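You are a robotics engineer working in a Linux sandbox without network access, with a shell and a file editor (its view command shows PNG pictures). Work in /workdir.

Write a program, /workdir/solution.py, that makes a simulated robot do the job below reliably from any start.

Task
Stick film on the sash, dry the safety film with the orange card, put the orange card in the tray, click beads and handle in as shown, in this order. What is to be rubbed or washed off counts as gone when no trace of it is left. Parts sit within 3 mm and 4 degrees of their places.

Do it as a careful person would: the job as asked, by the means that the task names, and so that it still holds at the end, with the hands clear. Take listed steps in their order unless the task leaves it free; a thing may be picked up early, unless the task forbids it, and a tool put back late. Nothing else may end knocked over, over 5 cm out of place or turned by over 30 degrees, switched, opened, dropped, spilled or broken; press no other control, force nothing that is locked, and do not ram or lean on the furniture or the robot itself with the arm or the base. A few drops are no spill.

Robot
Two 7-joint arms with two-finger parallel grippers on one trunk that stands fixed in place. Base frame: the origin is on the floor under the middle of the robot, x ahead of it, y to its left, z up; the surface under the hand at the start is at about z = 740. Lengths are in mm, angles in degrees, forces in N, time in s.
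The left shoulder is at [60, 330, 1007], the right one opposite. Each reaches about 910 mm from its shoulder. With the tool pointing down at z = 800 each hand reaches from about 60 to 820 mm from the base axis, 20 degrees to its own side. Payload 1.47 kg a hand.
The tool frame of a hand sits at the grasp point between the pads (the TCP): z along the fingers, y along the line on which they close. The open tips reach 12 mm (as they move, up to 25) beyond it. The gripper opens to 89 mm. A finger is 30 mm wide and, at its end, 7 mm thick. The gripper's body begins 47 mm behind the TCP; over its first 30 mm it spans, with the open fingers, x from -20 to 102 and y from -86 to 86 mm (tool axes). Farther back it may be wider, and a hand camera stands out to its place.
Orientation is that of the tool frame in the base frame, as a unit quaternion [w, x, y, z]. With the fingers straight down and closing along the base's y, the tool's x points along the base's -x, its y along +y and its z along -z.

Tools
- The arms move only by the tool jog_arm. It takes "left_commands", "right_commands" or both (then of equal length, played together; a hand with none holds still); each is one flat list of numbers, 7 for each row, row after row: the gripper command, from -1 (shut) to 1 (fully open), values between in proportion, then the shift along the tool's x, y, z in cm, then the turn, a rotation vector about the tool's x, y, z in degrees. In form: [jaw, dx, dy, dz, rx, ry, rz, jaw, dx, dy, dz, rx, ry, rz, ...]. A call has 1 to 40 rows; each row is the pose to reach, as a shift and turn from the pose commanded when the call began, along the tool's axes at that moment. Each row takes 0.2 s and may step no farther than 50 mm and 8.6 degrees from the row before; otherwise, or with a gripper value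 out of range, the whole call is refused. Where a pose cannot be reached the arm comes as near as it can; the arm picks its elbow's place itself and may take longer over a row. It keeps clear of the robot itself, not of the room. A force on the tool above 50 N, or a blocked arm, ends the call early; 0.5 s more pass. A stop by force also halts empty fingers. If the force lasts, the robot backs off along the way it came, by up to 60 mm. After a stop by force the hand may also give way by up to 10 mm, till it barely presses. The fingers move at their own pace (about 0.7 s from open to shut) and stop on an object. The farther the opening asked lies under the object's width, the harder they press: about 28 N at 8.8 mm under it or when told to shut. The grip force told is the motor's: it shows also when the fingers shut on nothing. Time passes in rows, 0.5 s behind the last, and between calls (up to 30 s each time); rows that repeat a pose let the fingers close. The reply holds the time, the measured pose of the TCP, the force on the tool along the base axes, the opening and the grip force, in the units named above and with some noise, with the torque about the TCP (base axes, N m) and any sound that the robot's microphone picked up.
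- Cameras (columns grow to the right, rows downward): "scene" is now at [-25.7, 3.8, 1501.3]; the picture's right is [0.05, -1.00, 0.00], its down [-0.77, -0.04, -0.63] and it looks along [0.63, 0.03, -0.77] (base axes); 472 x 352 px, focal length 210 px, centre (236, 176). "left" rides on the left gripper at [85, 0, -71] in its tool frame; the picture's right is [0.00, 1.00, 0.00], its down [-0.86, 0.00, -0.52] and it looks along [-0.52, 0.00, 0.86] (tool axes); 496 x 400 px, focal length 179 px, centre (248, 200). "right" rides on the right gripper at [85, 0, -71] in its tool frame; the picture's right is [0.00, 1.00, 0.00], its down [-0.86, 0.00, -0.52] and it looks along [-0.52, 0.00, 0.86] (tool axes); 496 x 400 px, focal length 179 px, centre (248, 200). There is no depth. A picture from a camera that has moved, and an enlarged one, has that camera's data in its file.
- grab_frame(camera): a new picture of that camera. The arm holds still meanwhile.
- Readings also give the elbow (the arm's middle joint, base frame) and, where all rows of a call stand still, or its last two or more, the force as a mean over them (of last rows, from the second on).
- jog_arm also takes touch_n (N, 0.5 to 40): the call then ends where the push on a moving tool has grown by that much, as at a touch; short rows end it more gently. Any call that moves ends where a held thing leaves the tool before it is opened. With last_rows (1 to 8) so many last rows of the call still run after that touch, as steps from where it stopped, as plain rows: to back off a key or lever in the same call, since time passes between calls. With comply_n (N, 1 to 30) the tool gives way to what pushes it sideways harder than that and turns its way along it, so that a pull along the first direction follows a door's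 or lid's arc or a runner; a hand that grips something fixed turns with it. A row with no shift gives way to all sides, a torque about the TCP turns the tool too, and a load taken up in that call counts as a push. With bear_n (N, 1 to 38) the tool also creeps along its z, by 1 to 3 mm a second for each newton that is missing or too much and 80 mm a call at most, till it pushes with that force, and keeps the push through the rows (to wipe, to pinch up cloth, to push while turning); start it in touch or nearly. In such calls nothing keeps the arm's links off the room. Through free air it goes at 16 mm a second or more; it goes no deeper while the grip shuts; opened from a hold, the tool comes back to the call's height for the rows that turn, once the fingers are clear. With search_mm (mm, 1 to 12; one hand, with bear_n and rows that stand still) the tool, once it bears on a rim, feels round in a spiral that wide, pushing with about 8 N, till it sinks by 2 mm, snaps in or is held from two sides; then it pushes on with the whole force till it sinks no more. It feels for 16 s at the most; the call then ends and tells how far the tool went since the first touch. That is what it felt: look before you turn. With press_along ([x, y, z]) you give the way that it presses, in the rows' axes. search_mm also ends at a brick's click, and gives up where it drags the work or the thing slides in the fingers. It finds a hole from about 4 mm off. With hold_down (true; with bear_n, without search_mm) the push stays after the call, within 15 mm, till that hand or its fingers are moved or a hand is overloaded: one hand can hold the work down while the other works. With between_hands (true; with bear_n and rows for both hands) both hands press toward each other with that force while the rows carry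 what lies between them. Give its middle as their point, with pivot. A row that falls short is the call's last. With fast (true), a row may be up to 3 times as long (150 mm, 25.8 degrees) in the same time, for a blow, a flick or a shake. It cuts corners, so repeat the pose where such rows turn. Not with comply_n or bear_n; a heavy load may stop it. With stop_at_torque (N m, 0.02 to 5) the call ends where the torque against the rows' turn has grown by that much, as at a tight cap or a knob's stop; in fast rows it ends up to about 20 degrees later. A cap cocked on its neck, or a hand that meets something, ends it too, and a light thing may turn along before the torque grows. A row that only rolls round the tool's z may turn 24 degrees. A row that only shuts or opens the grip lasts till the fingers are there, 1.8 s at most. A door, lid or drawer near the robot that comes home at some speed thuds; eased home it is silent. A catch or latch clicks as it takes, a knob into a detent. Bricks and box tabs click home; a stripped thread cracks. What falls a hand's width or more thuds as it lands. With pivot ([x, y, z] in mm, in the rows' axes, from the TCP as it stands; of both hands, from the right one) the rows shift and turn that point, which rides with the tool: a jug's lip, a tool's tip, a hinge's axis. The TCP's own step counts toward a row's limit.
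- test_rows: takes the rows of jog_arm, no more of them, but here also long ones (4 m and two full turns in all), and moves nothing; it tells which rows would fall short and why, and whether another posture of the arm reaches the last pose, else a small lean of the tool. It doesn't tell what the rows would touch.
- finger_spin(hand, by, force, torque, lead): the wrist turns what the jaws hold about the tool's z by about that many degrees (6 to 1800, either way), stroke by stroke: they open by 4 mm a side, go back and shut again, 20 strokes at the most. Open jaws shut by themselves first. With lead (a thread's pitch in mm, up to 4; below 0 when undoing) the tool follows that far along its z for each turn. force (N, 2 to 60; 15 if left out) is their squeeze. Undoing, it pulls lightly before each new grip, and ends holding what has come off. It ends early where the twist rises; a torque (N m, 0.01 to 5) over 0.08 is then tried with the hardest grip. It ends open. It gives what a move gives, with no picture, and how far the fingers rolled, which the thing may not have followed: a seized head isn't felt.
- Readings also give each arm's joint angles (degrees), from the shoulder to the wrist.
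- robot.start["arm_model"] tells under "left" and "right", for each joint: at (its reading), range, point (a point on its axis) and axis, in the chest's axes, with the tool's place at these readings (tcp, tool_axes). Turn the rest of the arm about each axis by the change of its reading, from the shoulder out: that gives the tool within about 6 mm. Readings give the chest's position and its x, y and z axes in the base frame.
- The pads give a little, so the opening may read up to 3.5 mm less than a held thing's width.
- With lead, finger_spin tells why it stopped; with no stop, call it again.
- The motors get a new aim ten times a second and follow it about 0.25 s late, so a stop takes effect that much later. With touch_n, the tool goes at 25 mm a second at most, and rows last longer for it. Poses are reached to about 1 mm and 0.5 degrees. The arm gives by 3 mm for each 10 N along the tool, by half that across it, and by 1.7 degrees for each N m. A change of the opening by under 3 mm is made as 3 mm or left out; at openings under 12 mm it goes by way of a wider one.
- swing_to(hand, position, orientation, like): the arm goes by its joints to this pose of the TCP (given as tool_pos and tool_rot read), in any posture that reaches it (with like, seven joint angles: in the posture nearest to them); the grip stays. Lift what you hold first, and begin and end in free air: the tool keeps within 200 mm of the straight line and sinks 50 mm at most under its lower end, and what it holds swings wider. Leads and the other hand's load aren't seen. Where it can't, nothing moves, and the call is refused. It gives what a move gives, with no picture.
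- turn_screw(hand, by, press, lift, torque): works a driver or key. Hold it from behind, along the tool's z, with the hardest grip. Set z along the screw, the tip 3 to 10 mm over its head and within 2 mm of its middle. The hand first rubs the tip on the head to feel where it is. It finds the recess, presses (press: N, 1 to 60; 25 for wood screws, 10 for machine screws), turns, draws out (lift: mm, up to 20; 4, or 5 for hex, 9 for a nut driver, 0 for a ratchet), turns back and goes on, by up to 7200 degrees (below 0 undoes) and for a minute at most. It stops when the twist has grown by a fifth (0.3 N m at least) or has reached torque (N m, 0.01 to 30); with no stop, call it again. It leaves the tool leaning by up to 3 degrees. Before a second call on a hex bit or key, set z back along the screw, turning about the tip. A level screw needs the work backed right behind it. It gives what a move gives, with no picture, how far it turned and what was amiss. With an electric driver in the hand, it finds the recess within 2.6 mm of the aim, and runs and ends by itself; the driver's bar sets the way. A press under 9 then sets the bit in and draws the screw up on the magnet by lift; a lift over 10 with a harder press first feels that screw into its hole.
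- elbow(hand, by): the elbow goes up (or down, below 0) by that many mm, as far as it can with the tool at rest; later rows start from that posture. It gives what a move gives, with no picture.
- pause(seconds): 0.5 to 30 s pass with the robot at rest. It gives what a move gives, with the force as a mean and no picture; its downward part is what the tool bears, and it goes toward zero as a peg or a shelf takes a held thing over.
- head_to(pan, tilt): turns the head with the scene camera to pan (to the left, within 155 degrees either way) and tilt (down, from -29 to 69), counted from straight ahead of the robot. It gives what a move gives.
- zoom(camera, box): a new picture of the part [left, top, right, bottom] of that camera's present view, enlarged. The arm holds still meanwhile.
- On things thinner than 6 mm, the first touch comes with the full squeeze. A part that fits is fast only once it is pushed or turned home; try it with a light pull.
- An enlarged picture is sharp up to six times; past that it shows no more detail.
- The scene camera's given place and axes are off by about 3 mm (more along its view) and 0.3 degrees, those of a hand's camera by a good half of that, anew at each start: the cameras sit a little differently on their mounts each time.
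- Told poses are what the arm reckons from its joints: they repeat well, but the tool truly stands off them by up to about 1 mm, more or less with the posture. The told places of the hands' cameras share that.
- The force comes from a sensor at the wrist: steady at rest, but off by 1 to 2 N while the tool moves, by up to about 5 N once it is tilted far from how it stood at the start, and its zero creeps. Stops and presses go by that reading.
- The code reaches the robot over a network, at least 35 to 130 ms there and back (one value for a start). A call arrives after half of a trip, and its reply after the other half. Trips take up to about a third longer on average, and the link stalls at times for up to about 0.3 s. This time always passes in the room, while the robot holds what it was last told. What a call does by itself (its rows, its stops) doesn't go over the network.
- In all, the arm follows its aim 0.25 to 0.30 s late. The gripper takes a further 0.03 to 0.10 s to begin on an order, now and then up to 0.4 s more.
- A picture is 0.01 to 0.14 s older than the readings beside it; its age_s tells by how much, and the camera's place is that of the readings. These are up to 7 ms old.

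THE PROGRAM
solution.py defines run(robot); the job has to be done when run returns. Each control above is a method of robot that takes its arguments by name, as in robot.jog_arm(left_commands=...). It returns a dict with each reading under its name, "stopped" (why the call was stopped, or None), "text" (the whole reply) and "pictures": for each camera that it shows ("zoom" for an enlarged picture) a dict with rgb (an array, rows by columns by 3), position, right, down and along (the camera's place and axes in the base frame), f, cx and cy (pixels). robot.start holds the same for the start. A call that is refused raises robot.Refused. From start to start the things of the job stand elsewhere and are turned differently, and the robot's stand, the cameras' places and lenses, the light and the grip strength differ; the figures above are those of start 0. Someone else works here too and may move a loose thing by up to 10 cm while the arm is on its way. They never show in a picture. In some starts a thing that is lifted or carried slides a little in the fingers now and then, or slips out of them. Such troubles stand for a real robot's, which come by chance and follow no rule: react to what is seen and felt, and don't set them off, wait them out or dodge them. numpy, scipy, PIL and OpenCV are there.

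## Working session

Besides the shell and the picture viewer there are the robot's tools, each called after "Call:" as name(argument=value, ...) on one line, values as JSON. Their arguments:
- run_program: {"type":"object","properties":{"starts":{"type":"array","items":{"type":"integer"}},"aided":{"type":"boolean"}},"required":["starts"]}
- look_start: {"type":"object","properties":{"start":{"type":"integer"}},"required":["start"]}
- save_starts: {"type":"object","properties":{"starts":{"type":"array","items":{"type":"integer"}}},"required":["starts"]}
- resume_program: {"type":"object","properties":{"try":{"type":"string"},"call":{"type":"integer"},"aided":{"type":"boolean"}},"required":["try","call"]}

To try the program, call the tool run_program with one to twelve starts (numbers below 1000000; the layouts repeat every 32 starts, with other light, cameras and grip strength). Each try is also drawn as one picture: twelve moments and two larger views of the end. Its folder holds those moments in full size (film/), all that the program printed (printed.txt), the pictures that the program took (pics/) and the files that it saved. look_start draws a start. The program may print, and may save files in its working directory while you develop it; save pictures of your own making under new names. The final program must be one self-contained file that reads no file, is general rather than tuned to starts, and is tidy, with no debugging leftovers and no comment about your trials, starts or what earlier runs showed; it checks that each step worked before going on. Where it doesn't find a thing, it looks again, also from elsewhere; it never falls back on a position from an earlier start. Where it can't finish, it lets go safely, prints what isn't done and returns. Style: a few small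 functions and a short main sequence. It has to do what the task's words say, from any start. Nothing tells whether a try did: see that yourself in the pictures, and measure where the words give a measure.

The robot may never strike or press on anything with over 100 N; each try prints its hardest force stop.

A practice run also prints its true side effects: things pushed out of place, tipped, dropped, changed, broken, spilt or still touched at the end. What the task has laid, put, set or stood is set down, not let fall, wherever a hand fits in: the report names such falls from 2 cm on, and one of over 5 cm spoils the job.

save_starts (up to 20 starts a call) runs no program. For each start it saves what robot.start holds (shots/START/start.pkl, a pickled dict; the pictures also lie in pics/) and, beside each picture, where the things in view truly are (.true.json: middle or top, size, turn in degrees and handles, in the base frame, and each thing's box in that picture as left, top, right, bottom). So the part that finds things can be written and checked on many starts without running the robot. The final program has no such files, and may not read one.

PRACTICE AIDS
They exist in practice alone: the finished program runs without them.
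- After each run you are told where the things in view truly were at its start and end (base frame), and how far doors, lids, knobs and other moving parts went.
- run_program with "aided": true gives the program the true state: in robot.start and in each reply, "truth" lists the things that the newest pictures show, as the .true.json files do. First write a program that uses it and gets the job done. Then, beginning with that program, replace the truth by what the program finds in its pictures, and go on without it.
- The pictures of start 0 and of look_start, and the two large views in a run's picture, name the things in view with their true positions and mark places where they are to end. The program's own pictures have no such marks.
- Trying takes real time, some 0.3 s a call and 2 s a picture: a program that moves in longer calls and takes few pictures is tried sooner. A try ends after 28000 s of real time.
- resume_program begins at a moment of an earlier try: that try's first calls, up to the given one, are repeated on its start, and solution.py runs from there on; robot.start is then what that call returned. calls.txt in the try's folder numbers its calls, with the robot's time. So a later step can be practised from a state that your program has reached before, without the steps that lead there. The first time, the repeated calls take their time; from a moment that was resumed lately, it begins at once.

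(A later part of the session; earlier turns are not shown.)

View /workdir/tmp/m.png

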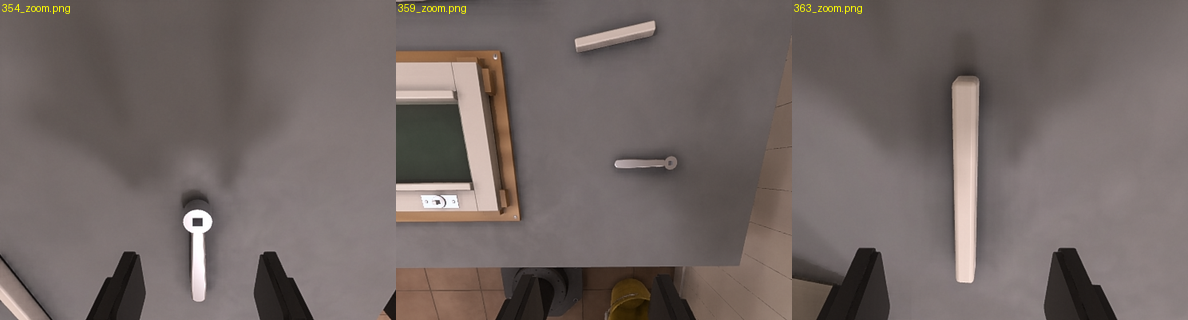

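```bash
cd /workdir && ls && cat build.sh exp.sh lg.sh cl.sh && cat src/1_base.py
```

```text
__pycache__
build.sh
cl.sh
dev
ds.py
exp.sh
last.sh
lg.sh
mk.sh
mont.py
pics
pics.py
runs
shots
solution.py
src
start0
t1.py
t2.py
tmp
viz.py
#!/bin/bash
# build.sh            -> final program;   build.sh "film card beads" -> development build with log
cd /workdir
cat src/*.py > solution.py
if [ -n "$1" ]; then echo "STAGES='$1'" >> solution.py; cat dev/expbase.py >> solution.py; echo >> solution.py; cat dev/hook.py >> solution.py; fi
python3 -m pyflakes solution.py 2>/dev/null || python3 -m py_compile solution.py
#!/bin/bash
cd /workdir; cat src/*.py dev/expbase.py - dev/hook.py > solution.py; python3 -m py_compile solution.py
#!/bin/bash
# lg.sh run first last : log of calls first..last, short
awk -v a=$2 -v b=$3 '/^[0-9]/{n=$1} n>=a&&n<=b' runs/$1/log.txt | sed -E 's/ +/ /g; s/\[ /[/g; s/ \]/]/g; s/(^[0-9]+ t[0-9]+ .) ([a-z_]+\/)*([a-z_]+\/[a-z_]+ )/\1 \3/; s/\.0([,) ])/\1/g' | if [ -z "$4" ]; then sed -E 's/ q \[[^]]*\]//'; else cat; fi | cut -c1-200
#!/bin/bash
# cl.sh run first last [width]: one line per call, truths appended
./lg.sh $1 $2 $3 $5 | sed -E 's/safety film//; s/^([0-9]+) t[0-9]+ /\1 /; s/\.([] ])/\1/g' | awk '/^[0-9]/{printf "\n%s", $0; next} {printf " |%s", $0}' | sed -E 's/ +/ /g' | cut -c1-${4:-170}; echo
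"""Glaze a small sash: stick the film on, dry it with the card, put the card in the tray,
then click in the four beads and the handle.

Lengths are in mm, angles in degrees. A pose on the bench is (x, y, yaw) in the base frame.
"""
import cv2
import numpy as np
from scipy.ndimage import gaussian_filter1d
from scipy.spatial.transform import Rotation

TABLE, GLASS, RIM, LINER_TOP, CARD_TOP, SPINDLE_TOP = 740, 766.5, 778.3, 790.3, 821, 795
LONG, SHORT, BEAD_WIDTH, BEAD_HEIGHT, HUB = 199, 116, 11, 20, 21
DEEP, SHALLOW = 14, 6.5      # grips on a bead: for carrying it, and for clearing the frame
SPINDLE = (-88, -40)        # on the sash
TIP = 24                    # from the TCP to the shut fingertips
CARD_EDGE = 69              # from the TCP to the wiping edge of the held card
WRIST = 247                 # from the TCP back to the wrist
REACH = 700                 # from shoulder to wrist, with some bend left in the elbow


class Failed(Exception):
    """A step did not work out."""


def check(condition, trouble):
    if not condition:
        raise Failed(trouble)


# ---------------------------------------------------------------- geometry

def vec(*values):
    return np.array(values, float)


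def turn(axis, angle):
    return cv2.Rodrigues(np.radians(angle) * np.asarray(axis, float))[0]


def rx(angle):
    return turn((1, 0, 0), angle)


def ry(angle):
    return turn((0, 1, 0), angle)


def rz(angle):
    return turn((0, 0, 1), angle)


UP = vec(0, 0, 1)
CAMERA, CAMERA_AXES = vec(85, 0, -71), ry(-31) @ rz(90)


def down(yaw):
    """Tool pointing straight down, with its camera on the side that yaw points to."""
    return rz(yaw) @ rx(180)


def on(pose, x, y, z):
    """Base-frame point at (x, y) of a thing's own frame and at height z."""
    return vec(*pose[:2], 0) + rz(pose[2]) @ vec(x, y, z)


def project(camera, points):
    ray = np.asarray(points) - camera['position']
    scale = camera['f'] / (ray @ camera['along'])
    return np.stack([camera['cx'] + scale * (ray @ camera['right']),
                     camera['cy'] + scale * (ray @ camera['down'])], -1)


# ---------------------------------------------------------------- arms

class Chain:
    """Kinematics of one arm, used to choose postures away from the joint limits."""

    def __init__(self, start, hand):
        model = start['arm_model'][hand]
        self.at, self.limits = np.array(model['at']), np.array(model['range'])
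        self.points = np.array(model['point']) + start['chest position']
        self.axes = np.array(model['axis']) / np.linalg.norm(model['axis'], axis=1)[:, None]
        self.tcp = np.array(model['tcp']) + start['chest position']
        self.tool = Rotation.from_matrix(np.transpose(model['tool_axes'])).as_matrix()

    def forward(self, q):
        R, shift, points, axes = np.eye(3), np.zeros(3), [], []
        for point, axis, angle in zip(self.points, self.axes, q - self.at):
            points.append(R @ point + shift)
            axes.append(R @ axis)
            R = R @ turn(axis, angle)
            shift = points[-1] - R @ point
        return R @ self.tcp + shift, R @ self.tool, np.array(points), np.array(axes)

    def solve(self, p, R, q):
        rest = q * [1, 1, 1, 1, 0, 1, 0]
        for k in range(60):
            p_now, R_now, points, axes = self.forward(q)
            miss = np.r_[(p - p_now) / 300, cv2.Rodrigues(R @ R_now.T)[0].ravel()]
            J = np.vstack([np.cross(axes, p_now - points).T / 300, axes.T])
            inverse = J.T @ np.linalg.inv(J @ J.T + 1e-3 * np.eye(6))
            step = np.degrees(inverse @ miss) + (k < 40) * .3 * (np.eye(7) - inverse @ J) @ (rest - q)
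            q = np.clip(q + step / max(1, np.abs(step).max() / 23), self.limits[:, 0] + 3, self.limits[:, 1] - 3)
        return q, 300 * np.linalg.norm(miss)

    def posture(self, p, R, near):
        """Cost and joint angles of the most comfortable posture for a tool pose."""
        options = []
        for seed in [vec(20, 0, 0, 105, q5, 75, q7) for q5 in (0, 80, -80) for q7 in (-120, 0, 120)]:
            q, miss = self.solve(p, R, seed)
            margin = np.abs(q[:, None] - self.limits).min()
            options.append((100 * miss + .3 * np.abs(q[[1, 2, 4]]).sum() + 5 * max(0, 30 - margin)
                            + .1 * np.abs(q - near).sum(), q))
        return min(options, key=lambda option: option[0])


class Arm:
    """One arm, moved in base-frame poses. Both arms share `readings`, the newest reply."""

    def __init__(self, robot, hand, readings):
        self.robot, self.hand, self.readings = robot, hand, readings
        self.chain = Chain(robot.start, hand)
        self.shoulder = self.chain.points[0]
        self.opening, self.clicked, self.picked_at = 89, False, None
        self.sash, self.camera_shift = None, np.zeros(3)

    def reading(self, name):
        return np.array(self.readings[f'{self.hand}_{name}'], float)

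    p = property(lambda self: self.reading('tool_pos'))
    R = property(lambda self: Rotation.from_quat(np.roll(self.reading('tool_rot'), -1)).as_matrix())
    gap = property(lambda self: float(self.reading('finger_gap')))
    loaded = property(lambda self: self.opening == 0 and self.gap > 2)

    def call(self, tool, **arguments):
        try:
            reply = getattr(self.robot, tool)(**arguments)
        except self.robot.Refused as refusal:
            raise Failed(f'{tool} was refused: {refusal}') from None
        self.readings.update(reply)
        self.clicked |= any(sound in str(reply.get('heard')) for sound in ('snap', 'click'))
        return reply

    def jog(self, p, R, rows, opening=None, **options):
        shift = self.R.T @ (p - self.p) / 10
        spin = Rotation.from_matrix(self.R.T @ R).as_rotvec(degrees=True)
        rows = min(40, int(max(rows, np.linalg.norm(spin) // 7.5 + 1)))
        before, self.opening = self.opening, self.opening if opening is None else min(opening, 89)
        commands = [[2 * (before + (self.opening - before) * t) / 89 - 1, *shift * t, *spin * t]
                    for t in np.arange(1, rows + 1) / rows]
        return self.call('jog_arm', **{f'{self.hand}_commands': np.ravel(commands).tolist()}, **options)

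    def go(self, p, R=None, step=35):
        """Move in a straight line through free air."""
        R = self.R if R is None else R
        for _ in range(3):
            stopped = self.jog(p, R, np.linalg.norm(p - self.p) // step + 1)['stopped']
            check(not stopped, stopped)
            if np.linalg.norm(p - self.p) < 3:
                return
        check(np.linalg.norm(p - self.p) < 15, f'the {self.hand} arm falls short')

    def feel(self, p, R=None, force=3):
        """Move slowly toward p. Tells whether something was touched on the way."""
        rows = np.linalg.norm(p - self.p) // 4 + 1
        return bool(self.jog(p, self.R if R is None else R, rows, touch_n=force)['stopped'])

    def press(self, force, slide=(0, 0, 0), rows=8, **options):
        """Bear straight down, sliding if asked."""
        self.jog(self.p + slide, self.R, rows, bear_n=force, press_along=(self.R.T @ -UP).tolist(), **options)

    def touch(self, spot, R):
        """Come down on a spot with the shut fingertips. Gives the TCP's height at that spot."""
        p = spot + (15 * abs(R[2, 0]) + 7 * abs(R[2, 1])) * UP - TIP * R[:, 2]
        self.go(self.p + max(0, p[2] + 35 - self.p[2]) * UP)
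        self.grip(0)
        self.go(p + 35 * UP, R)
        check(self.feel(p - 6 * UP, R), 'the fingers met nothing')
        return p[2]

    def grip(self, opening):
        self.jog(self.p, self.R, 1, opening)

    def holds(self, width, tolerance=2.5):
        return self.opening == 0 and abs(self.gap - width) < tolerance

    def posture(self, p, R):
        return self.chain.posture(p, R, self.reading('joint angles'))

    def swing(self, p, R):
        """Go by the joints to a pose high above the bench."""
        self.rise()
        stopped = self.call('swing_to', hand=self.hand, position=p.tolist(), like=self.posture(p, R)[1].tolist(),
                            orientation=np.roll(Rotation.from_matrix(R).as_quat(), 1).tolist())['stopped']
        check(not stopped, stopped)

    def inward(self, p):
        """Level direction and distance from p to the shoulder."""
        way = (self.shoulder - p) * (1, 1, 0)
        return way / np.linalg.norm(way), np.linalg.norm(way)

    def lean(self, tip, R):
        """R, leaned toward the shoulder as far as it takes to reach a point with the fingertips."""
        way, distance = self.inward(tip)
        angle = np.degrees(np.arcsin(np.clip((distance - REACH + 5) / (WRIST + TIP), 0, .7)))
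        return turn(np.cross(UP, way), angle) @ R

    def rise(self, height=910):
        """Draw the hand up out of the work, and a little toward the shoulder if it is far out."""
        if self.p[2] < height - 5:
            self.go(self.p + 30 * UP)
            way, distance = self.inward(self.p)
            self.go(self.p + max(0, height - self.p[2]) * UP + np.clip(distance - 640, 0, 80) * way)

    def park(self):
        self.swing(vec(300, np.sign(self.shoulder[1]) * 450, 1050), down(0))

    def picture(self, point, half):
        """Enlarged hand-camera picture of the level rectangle with the given half sides round a point."""
        right, below, along = (self.R @ CAMERA_AXES).T
        camera = dict(self.robot.start['pictures'][self.hand], position=self.p + self.R @ CAMERA,
                      right=right, down=below, along=along)
        corners = project(camera, [point + vec(a * half[0], b * half[1], 0) for a in (-1, 1) for b in (-1, 1)])
        size = camera['rgb'].shape[1::-1]
        box = np.r_[np.clip(corners.min(0), 0, np.subtract(size, 80)), np.clip(corners.max(0), 80, size)]
        picture = self.call('zoom', camera=self.hand, box=box.astype(int).tolist())['pictures']['zoom']
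        return dict(picture, position=picture['position'] + self.R @ self.camera_shift)

    def look_from(self, point, height, yaw=0):
        """Bring the hand camera straight above a point, or as near to that as the arm reaches."""
        R = rz(yaw) @ ry(-12) @ down(0)
        p = point + height * UP - R @ CAMERA
        stretch = p - WRIST * R[:, 2] - self.shoulder
        p = p - stretch * max(0, 1 - REACH / np.linalg.norm(stretch))
        self.swing(p, R)
        self.go(p, R)

    def look_down(self, point, height, half, yaw=0):
        self.look_from(point, height, yaw)
        return self.picture(point, half)
```

```bash
cd /workdir && cat src/2_vis.py src/3_film.py
```

```text
# ---------------------------------------------------------------- finding things by their outlines

WHITE, DARK, GREY = (0, .3, .7), (0, -.3, -.7), (-1, 0, 1.6)
BLUE, ORANGE, YELLOW, WOOD = (-1, 0, 1), (3, -2, 0), (0, 1.5, -1), (1, 0, -1)


class Shape:
    """An outline at height z: sides of (x, y, outward normal) samples. In `colour`, a mix of the
    log colour channels, it is brighter inside than outside, or a bright line if `line` is set."""

    def __init__(self, sides, z, colour=WHITE, line=False):
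        self.sides, self.z, self.colour, self.line = sides, z, colour, line


class Lie(Shape):
    """A way in which a part lies: its outline and height, its width between the fingers, the rolls
    about its length of which one brings its underside down, and the hand's yaws that may grip it."""

    def __init__(self, sides, height, width, rolls, flips=(0, 180), colour=WHITE):
        super().__init__(sides, TABLE + height, colour)
        self.height, self.width, self.rolls, self.flips = height, width, rolls, flips


def edge(a, b):
    a, b = vec(*a), vec(*b)
    length = np.linalg.norm(b - a)
    t = np.linspace(.12, .88, max(4, int(length / 4)))[:, None]
    return np.c_[a + t * (b - a), np.tile(vec(b[1] - a[1], a[0] - b[0]) / length, (len(t), 1))]


def arc(radius, first, last):
    t = np.radians(np.linspace(first, last, 8))
    return np.c_[radius * np.cos(t), radius * np.sin(t), np.cos(t), np.sin(t)]


def rectangle(dx, dy):
    corners = vec((1, -1), (1, 1), (-1, 1), (-1, -1)) * (dx / 2, dy / 2)
    return [edge(corners[k - 1], corners[k]) for k in range(4)]


FRAME = Shape(rectangle(210, 270), RIM)
LINER = Shape(rectangle(116, 208), LINER_TOP, YELLOW)
FILM = Shape(rectangle(136, 196.5), LINER_TOP, line=True)
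LAID_FILM = Shape([edge((-30, -98.5), (68, -98.5)), edge((68, -98), (68, 60))], GLASS + .5, GREY)
RECESS = Shape([edge((-30, -100), (70, -100)), edge((70, -100), (70, 60))], RIM, DARK)
HOLDER = Shape(rectangle(59, 135), TABLE + 9, WOOD)
CARD = Shape(rectangle(9, 100), CARD_TOP - 2, ORANGE)
TRAY = Shape(rectangle(140, 124), TABLE + 21, BLUE)
BEADS = {length: [Lie(rectangle(length, 17.5), 10, BEAD_HEIGHT, (90, -90)),
                  Lie(rectangle(length, BEAD_WIDTH), 19, BEAD_WIDTH, (0,))] for length in (LONG, SHORT)}
HANDLE_TOP = [arc(10.5, -140, -20), arc(10.5, 20, 140), edge((-12, 4.4), (-80, 6.9)), edge((-80, -6.9), (-12, -4.4))]
HANDLE_SIDE = [edge((-10, -8.5), (10, -8.5)), edge((10, -8.5), (10, 8.5)), edge((10, 8.3), (-90, 8)),
               edge((-90, -3.7), (-12, -3.7))]
HANDLE = [Lie(HANDLE_TOP, 14.4, HUB, (0,))] + [
    Lie([side * (1, way, 1, way) for side in HANDLE_SIDE], 14, 17.5, (-90 * way,), (0,)) for way in (1, -1)]


def sample(picture, colour, points):
    """Log brightness in a colour at base-frame points; NaN where they are out of the picture."""
    image = np.log(picture['rgb'].astype(np.float32) + 12) @ np.float32(colour)
    pixels = (project(picture, points) - .5).astype(np.float32)
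    return cv2.remap(image, pixels[..., 0], pixels[..., 1], cv2.INTER_LINEAR, borderValue=np.nan)


def grid(centre, half, z, step):
    x, y = np.meshgrid(*[np.arange(c - h, c + h, step) for c, h in zip(centre, half)], indexing='ij')
    return np.stack([x, y, np.full(x.shape, z)], -1)


def match(picture, shape, centre, half, yaws, step, allowed):
    """Best score (0 to 1) and pose of one shape in an area. Every side has to show for a high score."""
    pad = int(max(np.hypot(*side[:, :2].T).max() for side in shape.sides) / step) + 2
    points = grid(centre, np.add(half, pad * step), shape.z, step / 2)
    slope = np.nan_to_num(np.gradient(cv2.GaussianBlur(sample(picture, shape.colour, points), (7, 7), 1.5)[::2, ::2], step))
    gx, gy = slope / (np.hypot(*slope) + .015)
    points = points[::2, ::2][pad:-pad, pad:-pad]
    (n, m), mask, best = points.shape[:2], allowed(points), (-1, None)
    for yaw in yaws:
        R, sides = rz(yaw)[:2, :2].T, []
        for side in shape.sides:
            side = side[::len(side) // 9 + 1]
            places = zip(np.rint(side[:, :2] @ R / step).astype(int) + pad, np.float32(side[:, 2:] @ R))
            sides.append(-sum(a * gx[i:i + n, j:j + m] + b * gy[i:i + n, j:j + m]
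                              for (i, j), (a, b) in places) / len(side))
        score = (np.mean(sides, 0) + np.min(sides, 0)) / 2 * mask
        peak = np.unravel_index(np.argmax(score), score.shape)
        if score[peak] > best[0]:
            best = score[peak], vec(*points[peak][:2], yaw)
    return best


def search(picture, shapes, centre, half, yaws, step=2, allowed=lambda points: 1):
    """Pose and shape of the best match in an area, or (None, None) if nothing there fits."""
    (score, pose), shape = max(((match(picture, shape, centre, half, yaws, step, allowed), shape)
                                for shape in shapes), key=lambda found: found[0][0])
    return (pose, shape) if score > .62 else (None, None)


def refine(picture, shape, pose, reaches=(3, 1.5), scaled=False):
    """Pull an outline onto the nearest edges. Gives its pose, its apparent size (if scaled)
    and the share of it that fits."""
    model, scale = np.vstack(shape.sides), 1
    share = np.concatenate([np.full(len(side), len(side) ** -.25) for side in shape.sides])
    for reach in reaches:
        R = rz(pose[2])[:, :2].T
        spokes, normals = scale * model[:, :2] @ R, model[:, 2:] @ R
        t = np.arange(-reach - 2, reach + 2.05, .1)
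        profiles = sample(picture, shape.colour, (on(pose, 0, 0, shape.z) + spokes)[:, None] + normals[:, None] * t[:, None])
        if shape.line:
            smooth = gaussian_filter1d(profiles, 3)
            edges = np.nan_to_num(smooth - np.maximum(np.roll(smooth, 12, 1), np.roll(smooth, -12, 1)))[:, 20:-20]
        else:
            edges = -np.nan_to_num(gaussian_filter1d(profiles, 6, order=1))[:, 20:-20]
        offsets, clear = t[20:-20][edges.argmax(1)], edges.max(1) > (.03 if shape.line else .003)
        A = np.c_[normals[:, :2], np.radians(np.cross(spokes, normals)[:, 2]), scaled * (spokes * normals).sum(1)]
        misses = np.zeros(len(A))
        for _ in range(6):
            weights = share * clear / np.hypot(1, 4 * misses / reach)
            change = np.linalg.lstsq(A * weights[:, None], offsets * weights, rcond=1e-6)[0]
            misses = offsets - A @ change
        pose, scale = pose + change[:3], scale * (1 + change[3])
    return pose, scale, np.mean(clear & (np.abs(misses) < 1))


def find_sash(arm):
    """Rough pose of the sash, from the head camera."""
    for pan, tilt in ((0, 50), (-20, 45), (20, 55)):
        arm.call('head_to', pan=pan, tilt=tilt)
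        picture = arm.call('grab_frame', camera='scene')['pictures']['scene']
        pose, _ = search(picture, [FRAME], (600, -50), (200, 300), range(-21, 22, 3), step=3)
        if pose is not None:
            return pose
    raise Failed('the sash is not to be seen')


def measure_sash(arm, rough):
    """Look at the sash from two sides. That gives its pose and how the camera sits off its mount."""
    equations, values, yaws = [], [], []
    for yaw, height in ((0, 240), (-90 * np.sign(arm.shoulder[1]), 290)):
        picture = arm.look_down(on(rough, 0, 0, RIM), height, (125, 155), yaw)
        pose, _ = search(picture, [FRAME], rough, (30, 30), rough[2] + np.arange(-4, 5), step=3)
        check(pose is not None, 'the sash is not where the head camera saw it')
        pose, scale, _ = refine(picture, FRAME, pose, (6, 3, 1.5), scaled=True)
        equations.append(np.c_[np.eye(3, 2), -arm.R])
        values += [*pose[:2], height * (1 - 1 / scale)]
        yaws.append(pose[2])
    solution = np.linalg.lstsq(np.vstack(equations), values, rcond=None)[0]
    arm.sash, arm.camera_shift = vec(*solution[:2], np.mean(yaws)), arm.camera_shift + solution[2:]


def survey(arm, name, shapes, yaws, ignore=()):
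    """Rough pose of a thing on this arm's side of the sash, looked for from one place after another."""
    def allowed(points):
        x, y, _ = np.moveaxis((points - on(arm.sash, 0, 0, 0)) @ rz(arm.sash[2]), -1, 0)
        free = ((np.abs(x) > 125) | (np.abs(y) > 155)) & (np.abs(y) < 600) & (np.abs(x - 25) < 265)
        for pose in ignore:
            free &= np.linalg.norm(points[..., :2] - pose[:2], axis=-1) > 25
        return free

    for x, y in ((-40, 300), (110, 270), (-130, 130), (-100, 440), (100, 440), (100, 80)):
        spot = on(arm.sash, x, y * np.sign(arm.shoulder[1]), TABLE + 10)
        picture = arm.look_down(spot, 410, (230, 280))
        pose, shape = search(picture, shapes, spot, (230, 280), yaws, allowed=allowed)
        if pose is not None:
            return pose, shape
    raise Failed(f'the {name} is not to be seen')


def inspect(arm, name, shape, rough, half):
    """Exact pose of a thing, from close above its rough pose."""
    picture = arm.look_down(on(rough, 0, 0, shape.z), 230, half)
    pose, _ = search(picture, [shape], rough, (30, 30), rough[2] + np.arange(-6, 7))
    check(pose is not None, f'the {name} is no longer where it was seen')
    return refine(picture, shape, pose)[0], picture


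# ---------------------------------------------------------------- film

def film_grip(pose, z, pitch=40, offset=(0, 0, 0)):
    """Tool pose that holds the turned-up near left corner of a film lying at a pose and height."""
    tip = on(pose, -39.6, 69, z + 14.1) + rz(pose[2]) @ offset
    R = rz(pose[2]) @ ry(pitch - 90) @ down(90)
    return tip - TIP * R[:, 2], R


def find_film(arm):
    rough, _ = survey(arm, 'film', [LINER], range(-30, 31, 2))
    liner, picture = inspect(arm, 'film', LINER, rough, (105, 130))
    return refine(picture, FILM, vec(*on(liner, -16, 0, 0)[:2], liner[2]), (1.5, 1))[0]


def peel_film(arm):
    """Pinch the overhanging corner of the film and ease it off its liner."""
    film = find_film(arm)
    p, R = film_grip(film, LINER_TOP, offset=(-2, 0, -20))
    arm.grip(36)
    arm.swing(p - 50 * R[:, 2] + 80 * UP, R)
    arm.go(p - 35 * R[:, 2], R)
    arm.go(p, R, step=10)
    arm.go(*film_grip(film, LINER_TOP), step=5)
    arm.go(*film_grip(film, LINER_TOP))
    arm.grip(0)
    check(arm.holds(1, .85), 'the film is not between the fingers')
    check(not arm.jog(arm.p + 30 * UP, arm.R, 40, comply_n=1.5)['stopped'], 'the film does not come off its liner')
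    arm.go(*film_grip(film, LINER_TOP, offset=(0, -50, 110)), step=6)
    arm.go(*film_grip(film, LINER_TOP, 15, (5, -82, 186)), step=15)
    check(arm.holds(1, .85), 'the film slipped out of the fingers')


def unroll_film(arm):
    """Roll the hanging film out on the glass from right to left."""
    place = vec(*on(arm.sash, -.7, -1.8, 0)[:2], arm.sash[2])
    arm.go(*film_grip(place, GLASS, 15, (10, -110, 200)), step=15)
    for angle, pitch in ((65, 15), (50, 15), (35, 20), (20, 28), (8, 36)):
        sin, cos = np.sin(np.radians(angle)), np.cos(np.radians(angle))
        arm.go(*film_grip(place, GLASS, pitch, (10 * sin, -170 * (1 - cos) - 12 * sin, 170 * sin)), step=8)
    arm.go(*film_grip(place, GLASS + 16), step=3)
    arm.feel(*film_grip(place, GLASS + 7), force=2)


def film_offset(arm):
    """Pose of the laid film from its place in the recess, by its far and right edges."""
    picture = arm.picture(on(arm.sash, 20, -20, GLASS), (70, 100))
    recess = refine(picture, RECESS, arm.sash, (5, 3, 1.5))[0]
    film, _, fit = refine(picture, LAID_FILM, recess + (-2, 2, 0), (8, 3, 1.5))
    check(fit > .6, 'the film is not to be seen on the glass')
    return film - recess


def align_film(left, right):
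    """Slide the wet film about with the left hand until the right camera sees it square in the recess.
    The film clings and then slips, so a move that it has not followed is not asked for twice."""
    right.look_from(on(right.sash, 20, -20, GLASS), 250)
    lag = np.zeros(3)
    for limit in np.linspace(1.4, 2.4, 8):
        x, y, yaw = film_offset(right)
        if max(abs(x - 1.7 * yaw), y + 1.2 * abs(yaw), np.hypot(x, y) - .8) < limit:
            return
        centre = on(left.sash, 0, 0, 0)
        p = centre - (x + .3, y + .5, 0) + rz(-yaw) @ (left.p - centre) - lag / 2
        left.jog(p, rz(-yaw) @ left.R, 2)
        lag += (p - left.p) * (1, 1, 0)
    raise Failed('the film will not lie square in the recess')


def press_corner(arm, a, b):
    """Press a corner of the film onto the glass with the shut fingertips, and leave them on it."""
    spot = on(arm.sash, 45 * a, 73 * b, GLASS)
    level = arm.touch(spot, arm.lean(spot, down(arm.sash[2])))
    arm.press(7, rows=6)
    if arm.p[2] > level + 2.5:
        arm.press(22, rz(arm.sash[2]) @ vec(-3 * a, -3 * b, 0), rows=20)
    check(arm.p[2] < level + 4, 'a corner of the film rests on the frame')


def lay_film(left, right):
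    """The right hand sticks the far corners down and holds the film while the left lets go of it."""
    unroll_film(left)
    align_film(left, right)
    press_corner(right, 1, -1)
    press_corner(right, 1, 1)
    left.grip(12)
    left.go(left.p - 50 * left.R[:, 2], step=5)
    left.park()


def stick_film(arm):
    press_corner(arm, -1, 1)
    press_corner(arm, -1, -1)
    arm.look_from(on(arm.sash, 20, -20, GLASS), 250)
    check(np.abs(film_offset(arm)).max() < 3, 'the film is not in its place')
    arm.park()


# ---------------------------------------------------------------- card

def take_card(arm):
    rough, _ = survey(arm, 'card holder', [HOLDER], range(-30, 31, 2))
    card, _ = inspect(arm, 'card', CARD, rough, (50, 85))
    p, R = on(card, 0, 0, CARD_TOP - 3), rz(card[2]) @ ry(5) @ down(90)
    arm.grip(30)
    arm.swing(p - 110 * R[:, 2], R)
    arm.go(p - 35 * R[:, 2], R)
    check(not arm.feel(p, R), 'the fingers met something on their way to the card')
    arm.grip(0)
    arm.picked_at = p, R
    check(arm.holds(7), 'the card is not between the fingers')
    arm.go(p - 110 * R[:, 2], R, step=15)


def wipe(arm, force):
    """Draw the card's edge over the whole film in overlapping strokes."""
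    start = on(arm.sash, 15, -90, GLASS)
    lean = next((angle for angle in range(25, 45) if arm.inward(
        start + (WRIST + CARD_EDGE) * rx(-angle) @ UP)[1] < REACH), 45)
    R = rz(arm.sash[2]) @ rx(-lean) @ down(0)
    arm.swing(start + 100 * UP - CARD_EDGE * R[:, 2] + (0, 60, 0), R)
    for x in (15, -15):
        p = on(arm.sash, x, -90, GLASS) - CARD_EDGE * R[:, 2]
        arm.go(p + 25 * UP, R)
        check(arm.feel(p - 15 * UP, R) and arm.holds(7), 'the card did not meet the film')
        arm.press(force, rz(arm.sash[2]) @ vec(0, 170, 0), rows=22)
        arm.go(arm.p + 30 * UP)
    arm.rise(960)


def wet_area(arm):
    """Area of the pale patches of water on the film, leaving out the glare of the lamp."""
    picture = arm.look_down(on(arm.sash, 0, 0, GLASS), 260, (85, 115))
    blue = sample(picture, (0, 0, 1), on(arm.sash, 0, 0, 0) + grid((0, 0), (54, 82), GLASS, .5) @ rz(arm.sash[2]).T)
    glare = cv2.dilate(np.uint8(blue > np.log(200)), np.ones((11, 11)))
    return cv2.erode(np.uint8(blue > np.nanmedian(blue) + .12) & ~glare, np.ones((3, 3))).sum() / 4


def dry_film(arm):
    take_card(arm)
    for force in (6, 10, 14):
        wipe(arm, force)
        if wet_area(arm) < 5:
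            return
    raise Failed('the film is still wet')


def stow_card(arm):
    """Stand the card's edge in the tray and let its top down on the lower finger."""
    def slanted(pitch):
        return rz(tray[2]) @ rx(pitch - 90) @ down(0)

    if not arm.loaded:
        take_card(arm)
    tray, _ = survey(arm, 'tray', [TRAY], range(-90, 90, 3))
    tray, _ = inspect(arm, 'tray', TRAY, tray, (110, 110))
    R = slanted(42)
    p = on(tray, 0, -45, TABLE + 4) - CARD_EDGE * R[:, 2]
    arm.swing(p + 120 * UP, R)
    arm.go(p + 45 * UP, R)
    arm.picture(on(tray, 0, 0, TRAY.z), (90, 90))
    check(arm.feel(p - 12 * UP, R, force=2), 'the card did not meet the tray')
    arm.grip(26)
    for pitch, y, height in ((50, 5, 17), (60, 18, 10), (65, 28, 7), (65, 36, 7)):
        R = slanted(pitch)
        arm.go(on(tray, 0, y, TABLE + 4 + height) + R @ vec(0, 13, -22), R, step=4)
    arm.look_down(on(tray, 0, 0, TRAY.z), 230, (110, 110))
    arm.park()
```

```bash
cd /workdir && cat src/4_beads.py src/5_main.py
```

```text
# ---------------------------------------------------------------- picking parts off the table

def grasp_pose(arm, part, lie, flip):
    """Tool pose that grips a part at its origin, with the fingertips clear of the table."""
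    R, depth = arm.lean(on(part, 0, 0, TABLE), down(part[2] + flip)), max(2, lie.height - 12)
    tip = on(part, 0, 0, TABLE + depth + 15 * abs(R[2, 0]) + 17 * abs(R[2, 1]))
    return tip + R[:, 2] * (tip[2] - TABLE - depth - 4) / R[2, 2] * (1, 1, 0) - TIP * R[:, 2], R


def awkwardness(arm, p, R):
    """Cost of a tool pose: the arm's posture, and whether the camera comes near the leaflet or the wall."""
    x, y, _ = (p + R @ CAMERA - on(arm.sash, 0, 0, 0)) @ rz(arm.sash[2])
    return arm.posture(p, R)[0] + 300 * ((x > 190 and y > -320) or y < -600)


def hover(arm, name, lies, part, lie):
    """Bring the open hand over a part, looking again until the part is seen right below it."""
    arm.grip(60)
    for _ in range(4):
        flip = min(lie.flips, key=lambda flip: awkwardness(arm, *grasp_pose(arm, part, lie, flip)))
        p, R = grasp_pose(arm, part, lie, flip)
        arm.swing(p - 130 * R[:, 2], R)
        arm.go(p - 65 * R[:, 2], R)
        half = np.abs(np.vstack(lie.sides)[:, :2] @ rz(part[2])[:2, :2].T).max(0) + 25
        picture = arm.picture(on(part, 0, 0, lie.z), half)
        seen, lie = search(picture, lies, part, (20, 20), part[2] + np.arange(-8, 9), step=1)
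        check(seen is not None, f'the {name} is no longer where it was seen')
        before, part = part, refine(picture, lie, seen)[0]
        if np.abs(part - before).max() < 6 and flip in lie.flips:
            return part, lie, *grasp_pose(arm, part, lie, flip)
    raise Failed(f'the {name} does not lie still')


def drag(arm, part, lie, R, shift):
    """Slide a part over the table under the shut fingertips."""
    middle = np.vstack(lie.sides)[:, 0].mean()
    arm.touch(on(part, middle, 0, lie.z) + np.clip(50 * R[2, 1], -5, 5) * R[:, 1], R)
    arm.press(3, shift, rows=8 + np.linalg.norm(shift) // 10)


def nearer(arm, part):
    """Shift that brings a far part toward the shoulder, round the corner of the jig."""
    x, y, _ = (on(part, 0, 0, 0) - on(arm.sash, 0, 0, 0)) @ rz(arm.sash[2])
    if x > 130 and y > -260:
        return rz(arm.sash[2]) @ vec(0, -280 - y, 0)
    way, distance = arm.inward(on(part, 0, 0, 0))
    return (distance - REACH + 10) * way


def free_side(arm, unloaded):
    """One finger has landed on something. Gives the level direction away from that finger."""
    arm.press(10, rows=4)
    force, torque = arm.reading('contact_force'), 1000 * (arm.reading('torque') - unloaded)
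    across = arm.R[:, 1] * (1, 1, 0)
    arm.go(arm.p + 30 * UP)
    return -np.sign((torque - np.cross(TIP * arm.R[:, 2], force)) @ np.cross(across, UP)) * across


def pick(arm, name, lies, yaws):
    """Find a part, drag it clear if need be, and lift it. Gives the pose and the way it lay in."""
    for _ in range(4):
        part, lie, p, R = hover(arm, name, lies, *survey(arm, name, lies, yaws))
        if abs(R[2, 1]) > .12:
            drag(arm, part, lie, R, nearer(arm, part))
            continue
        arm.grip(lie.width + 9)
        arm.go(p - 25 * R[:, 2], R)
        unloaded = arm.reading('torque')
        if arm.feel(p, R) and arm.p[2] > p[2] + 2.5:
            drag(arm, part, lie, R, 22 * free_side(arm, unloaded))
            continue
        arm.grip(0)
        arm.picked_at = arm.p, arm.R
        check(arm.holds(lie.width), f'the {name} is not between the fingers')
        arm.rise()
        return part, lie
    raise Failed(f'there is no way to grip the {name}')


def set_down(arm, p, R):
    """Lower what the hand holds toward a tool pose until it rests level there, and let go."""
    arm.swing(p - (p[2] - 920) / R[2, 2] * R[:, 2], R)
    arm.feel(p + 10 * R[:, 2], R)
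    arm.press(8, rows=12)
    arm.grip(arm.gap + 12)
    arm.rise()


def brightness(arm, point):
    """Mean log brightness round a point."""
    return np.nanmean(sample(arm.picture(point, (40, 40)), WHITE, grid(point[:2], (13, 13), point[2], 1)))


def turn_upright(left, right, part, lie, reach, hold):
    """The left hand takes the picked part by the end that lies `reach` from its origin and rolls its
    underside down; the right hand takes it back in the tool pose `hold`, given from that origin."""
    def roll(angle):
        for step in np.linspace(0, angle, abs(angle) // 90 + 1):
            left.go(p, R @ rz(step))

    middle, axes = vec(470, right.sash[1] - 270, 930), rz(-90)
    spin = axes @ rz(-part[2])
    given = middle + spin @ (right.picked_at[0] - on(part, 0, 0, (TABLE + lie.z + 1) / 2)), spin @ right.picked_at[1]
    right.swing(*given)
    right.go(*given)
    p, R = middle - (reach - 25 + TIP) * axes[:, 0], axes @ ry(90)
    left.grip(50)
    left.swing(p - 90 * R[:, 2] + 30 * UP, R)
    left.go(p - 40 * R[:, 2], R)
    check(not left.feel(p, R), 'the left hand met the end of the part')
    left.grip(0)
    left.picked_at = vec(*middle[:2], TABLE + 30), axes @ ry(150)
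    check(left.loaded, 'the left hand missed the part')
    right.grip(50)
    right.go(right.p + 35 * UP)
    top = middle + axes @ hold[0], axes @ hold[1]
    right.go(top[0] + 35 * UP, top[1])
    tops = []
    for angle in lie.rolls:
        roll(angle)
        tops.append(brightness(right, middle + 9 * UP))
    if tops[0] > tops[-1]:
        roll(lie.rolls[0])
    check(left.loaded, 'the part slipped out of the left hand')
    right.go(*top, step=15)
    right.go(*top)
    right.grip(0)
    check(right.loaded, 'the right hand missed the part')
    left.grip(44)
    left.go(p - 70 * R[:, 2])
    left.park()


def push_home(arm, name, **options):
    """Push the held part in until it clicks or stands a light pull, and let go of it."""
    for force in (22, 30):
        if not arm.clicked:
            arm.press(force, **options)
    if not arm.clicked:
        arm.press(2)
        check(arm.feel(arm.p + 12 * UP, force=6) and arm.loaded, f'the {name} did not click in')
    arm.grip(arm.gap + 8)
    arm.rise()


# ---------------------------------------------------------------- beads

def bead_grip(bead, lean, depth):
    """Tool pose that holds a bead standing on the glass, with the fingertips `depth` below its top."""
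    R = rz(bead[2]) @ lean
    return on(bead, 0, 0, GLASS + BEAD_HEIGHT - depth + 15 * abs(R[2, 0])) - TIP * R[:, 2], R


def lean_along(arm, slot):
    """The least lean of the hand along a bead that brings its slot within reach."""
    centre, along = on(slot, 0, 0, GLASS), rz(slot[2])[:, 0]
    near = np.sign(arm.inward(centre)[0] @ along)
    angle = next((angle for angle in range(20) if arm.inward(
        centre + near * along * (WRIST + 40) * np.sin(np.radians(angle)))[1] < REACH + 5), 20)
    return ry(near * angle) @ down(0)


def regrip(arm, p, R):
    """Let the bead stand on the glass by itself, and take it again."""
    arm.grip(BEAD_WIDTH + 4)
    arm.go(p, R)
    arm.grip(0)
    check(arm.holds(BEAD_WIDTH), 'the bead is not between the fingers')


def seat_bead(arm, slot, inner, lean):
    """Stand the bead slantwise in the recess, where it has room, and turn it so that the walls
    centre it. Then slide it against its side wall and push it home."""
    slantwise = arm.sash + (0, 0, slot[2] - arm.sash[2] + 25)
    p, R = bead_grip(slantwise, lean, DEEP)
    arm.swing(p + 100 * UP, R)
    arm.go(p + 30 * UP, R)
    check(arm.feel(p - 8 * UP, R) and arm.holds(BEAD_WIDTH), 'the bead did not meet the glass')
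    regrip(arm, p, R)
    beside = vec(*on(slot, 0, 14 * inner, 0)[:2], slot[2])
    arm.go(*bead_grip(beside, lean, DEEP - 2.5), step=4)
    regrip(arm, *bead_grip(beside, lean, SHALLOW + .5))
    arm.clicked = False
    arm.feel(*bead_grip(vec(*on(slot, 0, -.5 * inner, 0)[:2], slot[2]), lean, SHALLOW - 1))
    arm.feel(arm.p - 8 * UP)
    push_home(arm, 'bead')


def fit_bead(left, right, length, x, y, yaw, inner):
    """Fit a bead at (x, y, yaw) on the sash; `inner` is the side of it that faces the glass."""
    slot = vec(*on(right.sash, x, y, 0)[:2], right.sash[2] + yaw)
    part, lie = pick(right, 'bead', BEADS[length], range(0, 180, 2))
    part[2] += 180 * (rz(part[2])[:, 0] @ right.R[:, 0] < 0)
    lean = lean_along(right, slot)
    hold = bead_grip((0, 0, 0), lean, DEEP)[0] - (GLASS + BEAD_HEIGHT / 2) * UP, lean
    turn_upright(left, right, part, lie, length / 2, hold)
    seat_bead(right, slot, inner, lean)


# ---------------------------------------------------------------- handle

def fit_handle(left, right):
    """Grip the handle by its hub and push it onto the spindle, with the lever to the left."""
    for _ in range(4):
        handle, lie = pick(right, 'handle', HANDLE, range(0, 360, 4))
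        p, R = right.picked_at
        if lie is not HANDLE[0]:
            turn_upright(left, right, handle, lie, 95, ((TIP - 3) * UP, down(0)))
            R = down(-90)
        elif R[2, 2] < -np.cos(np.radians(5)):
            break
        set_down(right, on(right.sash, -30, -330, p[2]), R)
    spin = rz(right.sash[2] - 90 - handle[2])
    p, R = on(right.sash, *SPINDLE, SPINDLE_TOP) + spin @ (p - on(handle, 0, 0, TABLE)), spin @ R
    right.swing(p + 90 * UP, R)
    right.go(p + 8 * UP, R)
    right.go(p + 8 * UP, R)
    right.clicked = False
    check(right.feel(p - 16 * UP, R) and right.holds(HUB), 'the handle did not meet the spindle')
    push_home(right, 'handle', **({'search_mm': 5} if right.p[2] > p[2] - 4 else {}))


# ---------------------------------------------------------------- the job

def locate_sash(left, right):
    right.park()
    left.park()
    rough = find_sash(left)
    measure_sash(right, rough)
    right.park()
    measure_sash(left, rough)


def free_hands(left, right):
    """Put back what the hands hold, and take them out of the way."""
    for arm in (right, left):
        if arm.loaded:
            set_down(arm, *arm.picked_at)
        arm.grip(max(arm.opening, arm.gap + 8))
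        arm.park()


def attempt(left, right, tries, step):
    """Try a step until it works. Tells whether it did."""
    for _ in range(tries):
        try:
            step()
            return True
        except Failed as trouble:
            print(f'At {left.readings["time_s"]:.0f} s: {trouble}.')
        try:
            free_hands(left, right)
        except Failed as trouble:
            print(f'While freeing the hands: {trouble}.')
    return False


def run(robot):
    readings = dict(robot.start)
    left, right = Arm(robot, 'left', readings), Arm(robot, 'right', readings)
    steps = [('finding the sash', 3, lambda: locate_sash(left, right)),
             ('peeling the film', 3, lambda: peel_film(left)),
             ('laying the film', 1, lambda: lay_film(left, right)),
             ('sticking the film', 2, lambda: stick_film(right)),
             ('drying the film', 4, lambda: dry_film(left)),
             ('putting the card in the tray', 4, lambda: stow_card(left)),
             ('the far long bead', 6, lambda: fit_bead(left, right, LONG, 64.5, 0, -90, -1)),
             ('the near long bead', 6, lambda: fit_bead(left, right, LONG, -64.5, 0, -90, 1)),
             ('the left short bead', 6, lambda: fit_bead(left, right, SHORT, 0, 94.5, 0, -1)),
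             ('the right short bead', 6, lambda: fit_bead(left, right, SHORT, 0, -94.5, 0, 1)),
             ('the handle', 6, lambda: fit_handle(left, right))]
    for k, (_, tries, step) in enumerate(steps):
        if not attempt(left, right, tries, step):
            print('Not done:', ', '.join(name for name, _, _ in steps[k:]))
            return
    right.park()
    print('Done.')
```

```bash
cd /workdir && cat dev/expbase.py dev/hook.py; cat pics.py mont.py last.sh; ls runs | tail -5; ls runs/045*; ls shots | head -50 | tr '\n' ' '
```

```text
def arms(robot):
    if 'left' not in robot.start.get('pictures', {}):
        robot.start['pictures'] = {h: robot.grab_frame(camera=h)['pictures'][h] for h in ('left', 'right')}
    readings = dict(robot.start)
    return Arm(robot, 'left', readings), Arm(robot, 'right', readings)
def truth(arm, name):
    return [t for t in arm.readings.get('truth', []) if t['name'] == name]
def begin(robot):
    left, right = arms(robot)
    locate_sash(left, right); left.park()
    return left, right

import sys, time
LOG = open('log.txt', 'w')
def log(*a): print(*a, file=LOG, flush=True)
_call = Arm.call
LAST = set()
def call(self, tool, **kw):
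    who = [f.name for f in __import__('traceback').extract_stack()[-6:-1] if f.name not in ('run', 'call', 'jog', 'attempt', '<module>', '_run_code', '_run_module_as_main', 'go_', 'w_', '<lambda>')]
    call.n += 1
    r = _call(self, tool, **kw)
    o = {k[0]: v for k, v in kw.items() if k in ('touch_n', 'bear_n', 'search_mm')}
    stop = (r['stopped'] or '')
    stop = 'TOUCH' if 'as much as was asked' in stop else stop[:200]
    log(call.n, 't%.0f' % self.readings['time_s'], self.hand[0], '/'.join(who), o or '', self.p.round(1), 'F', self.reading('contact_force').round().astype(int), 'gap', self.gap, 'q', self.reading('joint angles').round().astype(int), r.get('heard') or '', stop)
    for t in r.get('truth', []):
        if t['name'] in ('safety film', 'orange card', 'long bead', 'short bead', 'sash handle', 'tray'):
            key = (t['name'], tuple(t.get('centre', t.get('top'))), t['yaw'], t.get('tilt'), tuple(t.get('foot_top_z', ())))
            if key not in LAST:
                LAST.add(key); log('      T', *key, 'rel', (self.R.T @ (vec(*key[1]) - self.p)).round())
    return r
call.n = 0
Arm.call = call
_match = match
def match(picture, shape, *a):
    r = _match(picture, shape, *a); log('      match %.2f' % r[0], r[1].round(1), shape.z); return r
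_refine = refine
def refine(*a, **k):
    r = _refine(*a, **k); log('      refine', r[0].round(2), round(r[1], 4), round(r[2], 2)); return r
np.set_printoptions(suppress=True, linewidth=200)
_run = run
def run(robot):
    try: _run(robot)
    except Failed as e: print('GAVE UP', e)
def _wrap(n):
    g = globals(); f = g[n]
    def w_(*a, **k):
        r = f(*a, **k); log('      ' + n.upper(), np.round(r, 2)); return r
    g[n] = w_
for n in ('brightness', 'film_offset', 'wet_area'): _wrap(n)
_Finit = Failed.__init__
def _fi(self, *a): _Finit(self, *a); log('      FAILED', *a)
Failed.__init__ = _fi

_go = Arm.go
def go_(self, p, R=None, step=35):
    R = self.R if R is None else R
    _go(self, p, R, step)
    e, a = np.linalg.norm(self.p - p), np.degrees(np.linalg.norm(cv2.Rodrigues(R.T @ self.R)[0]))
    if e > 4 or a > 2.5: log('      SHORT %.1f mm %.1f deg' % (e, a))
Arm.go = go_
# pics.py run regex first count -> file names of the zoom pictures whose log line matches
import re,glob,sys
d='runs/'+sys.argv[1]; zs=sorted(glob.glob(d+'/pics/*_zoom.png')); k=-1; fs=[]; L=open(d+'/log.txt').read().split('\n')
for i,l in enumerate(L):
    m=re.match(r'(\d+) t\d+ (.) (\S*picture) ',l)
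    if m:
        k+=1
        if re.search(sys.argv[2],l) and int(m.group(1))>=int(sys.argv[3]): fs.append(zs[k])
print(*fs[:int(sys.argv[4])])
import sys
from PIL import Image, ImageDraw
def mont(out, files, cols=2, scale=1.0, rot=False):
    ims=[Image.open(f).convert('RGB') for f in files]
    if rot: ims=[i.rotate(180) for i in ims]
    ims=[i.resize((int(i.width*scale),int(i.height*scale)),Image.LANCZOS) for i in ims]
    w=max(i.width for i in ims);h=max(i.height for i in ims)
    rows=(len(ims)+cols-1)//cols
    M=Image.new('RGB',(w*cols,h*rows))
    for k,i in enumerate(ims):
        d=ImageDraw.Draw(i); d.text((2,2),files[k].split('/')[-1],fill=(255,255,0))
        M.paste(i,((k%cols)*w,(k//cols)*h))
    M.save(out)
if __name__=='__main__':
    mont(sys.argv[1],sys.argv[4:],int(sys.argv[2]),abs(float(sys.argv[3])),float(sys.argv[3])<0)
#!/bin/bash
ls -d runs/*start* | tail -1
044_start44
044_start45
044_start46
044_start47
045_start9
calls.txt
film
film.png
log.txt
pics
printed.txt
solution.py
0 1 10 11 12 13 14 15 2 3 4 5 6 7 8 9 
```

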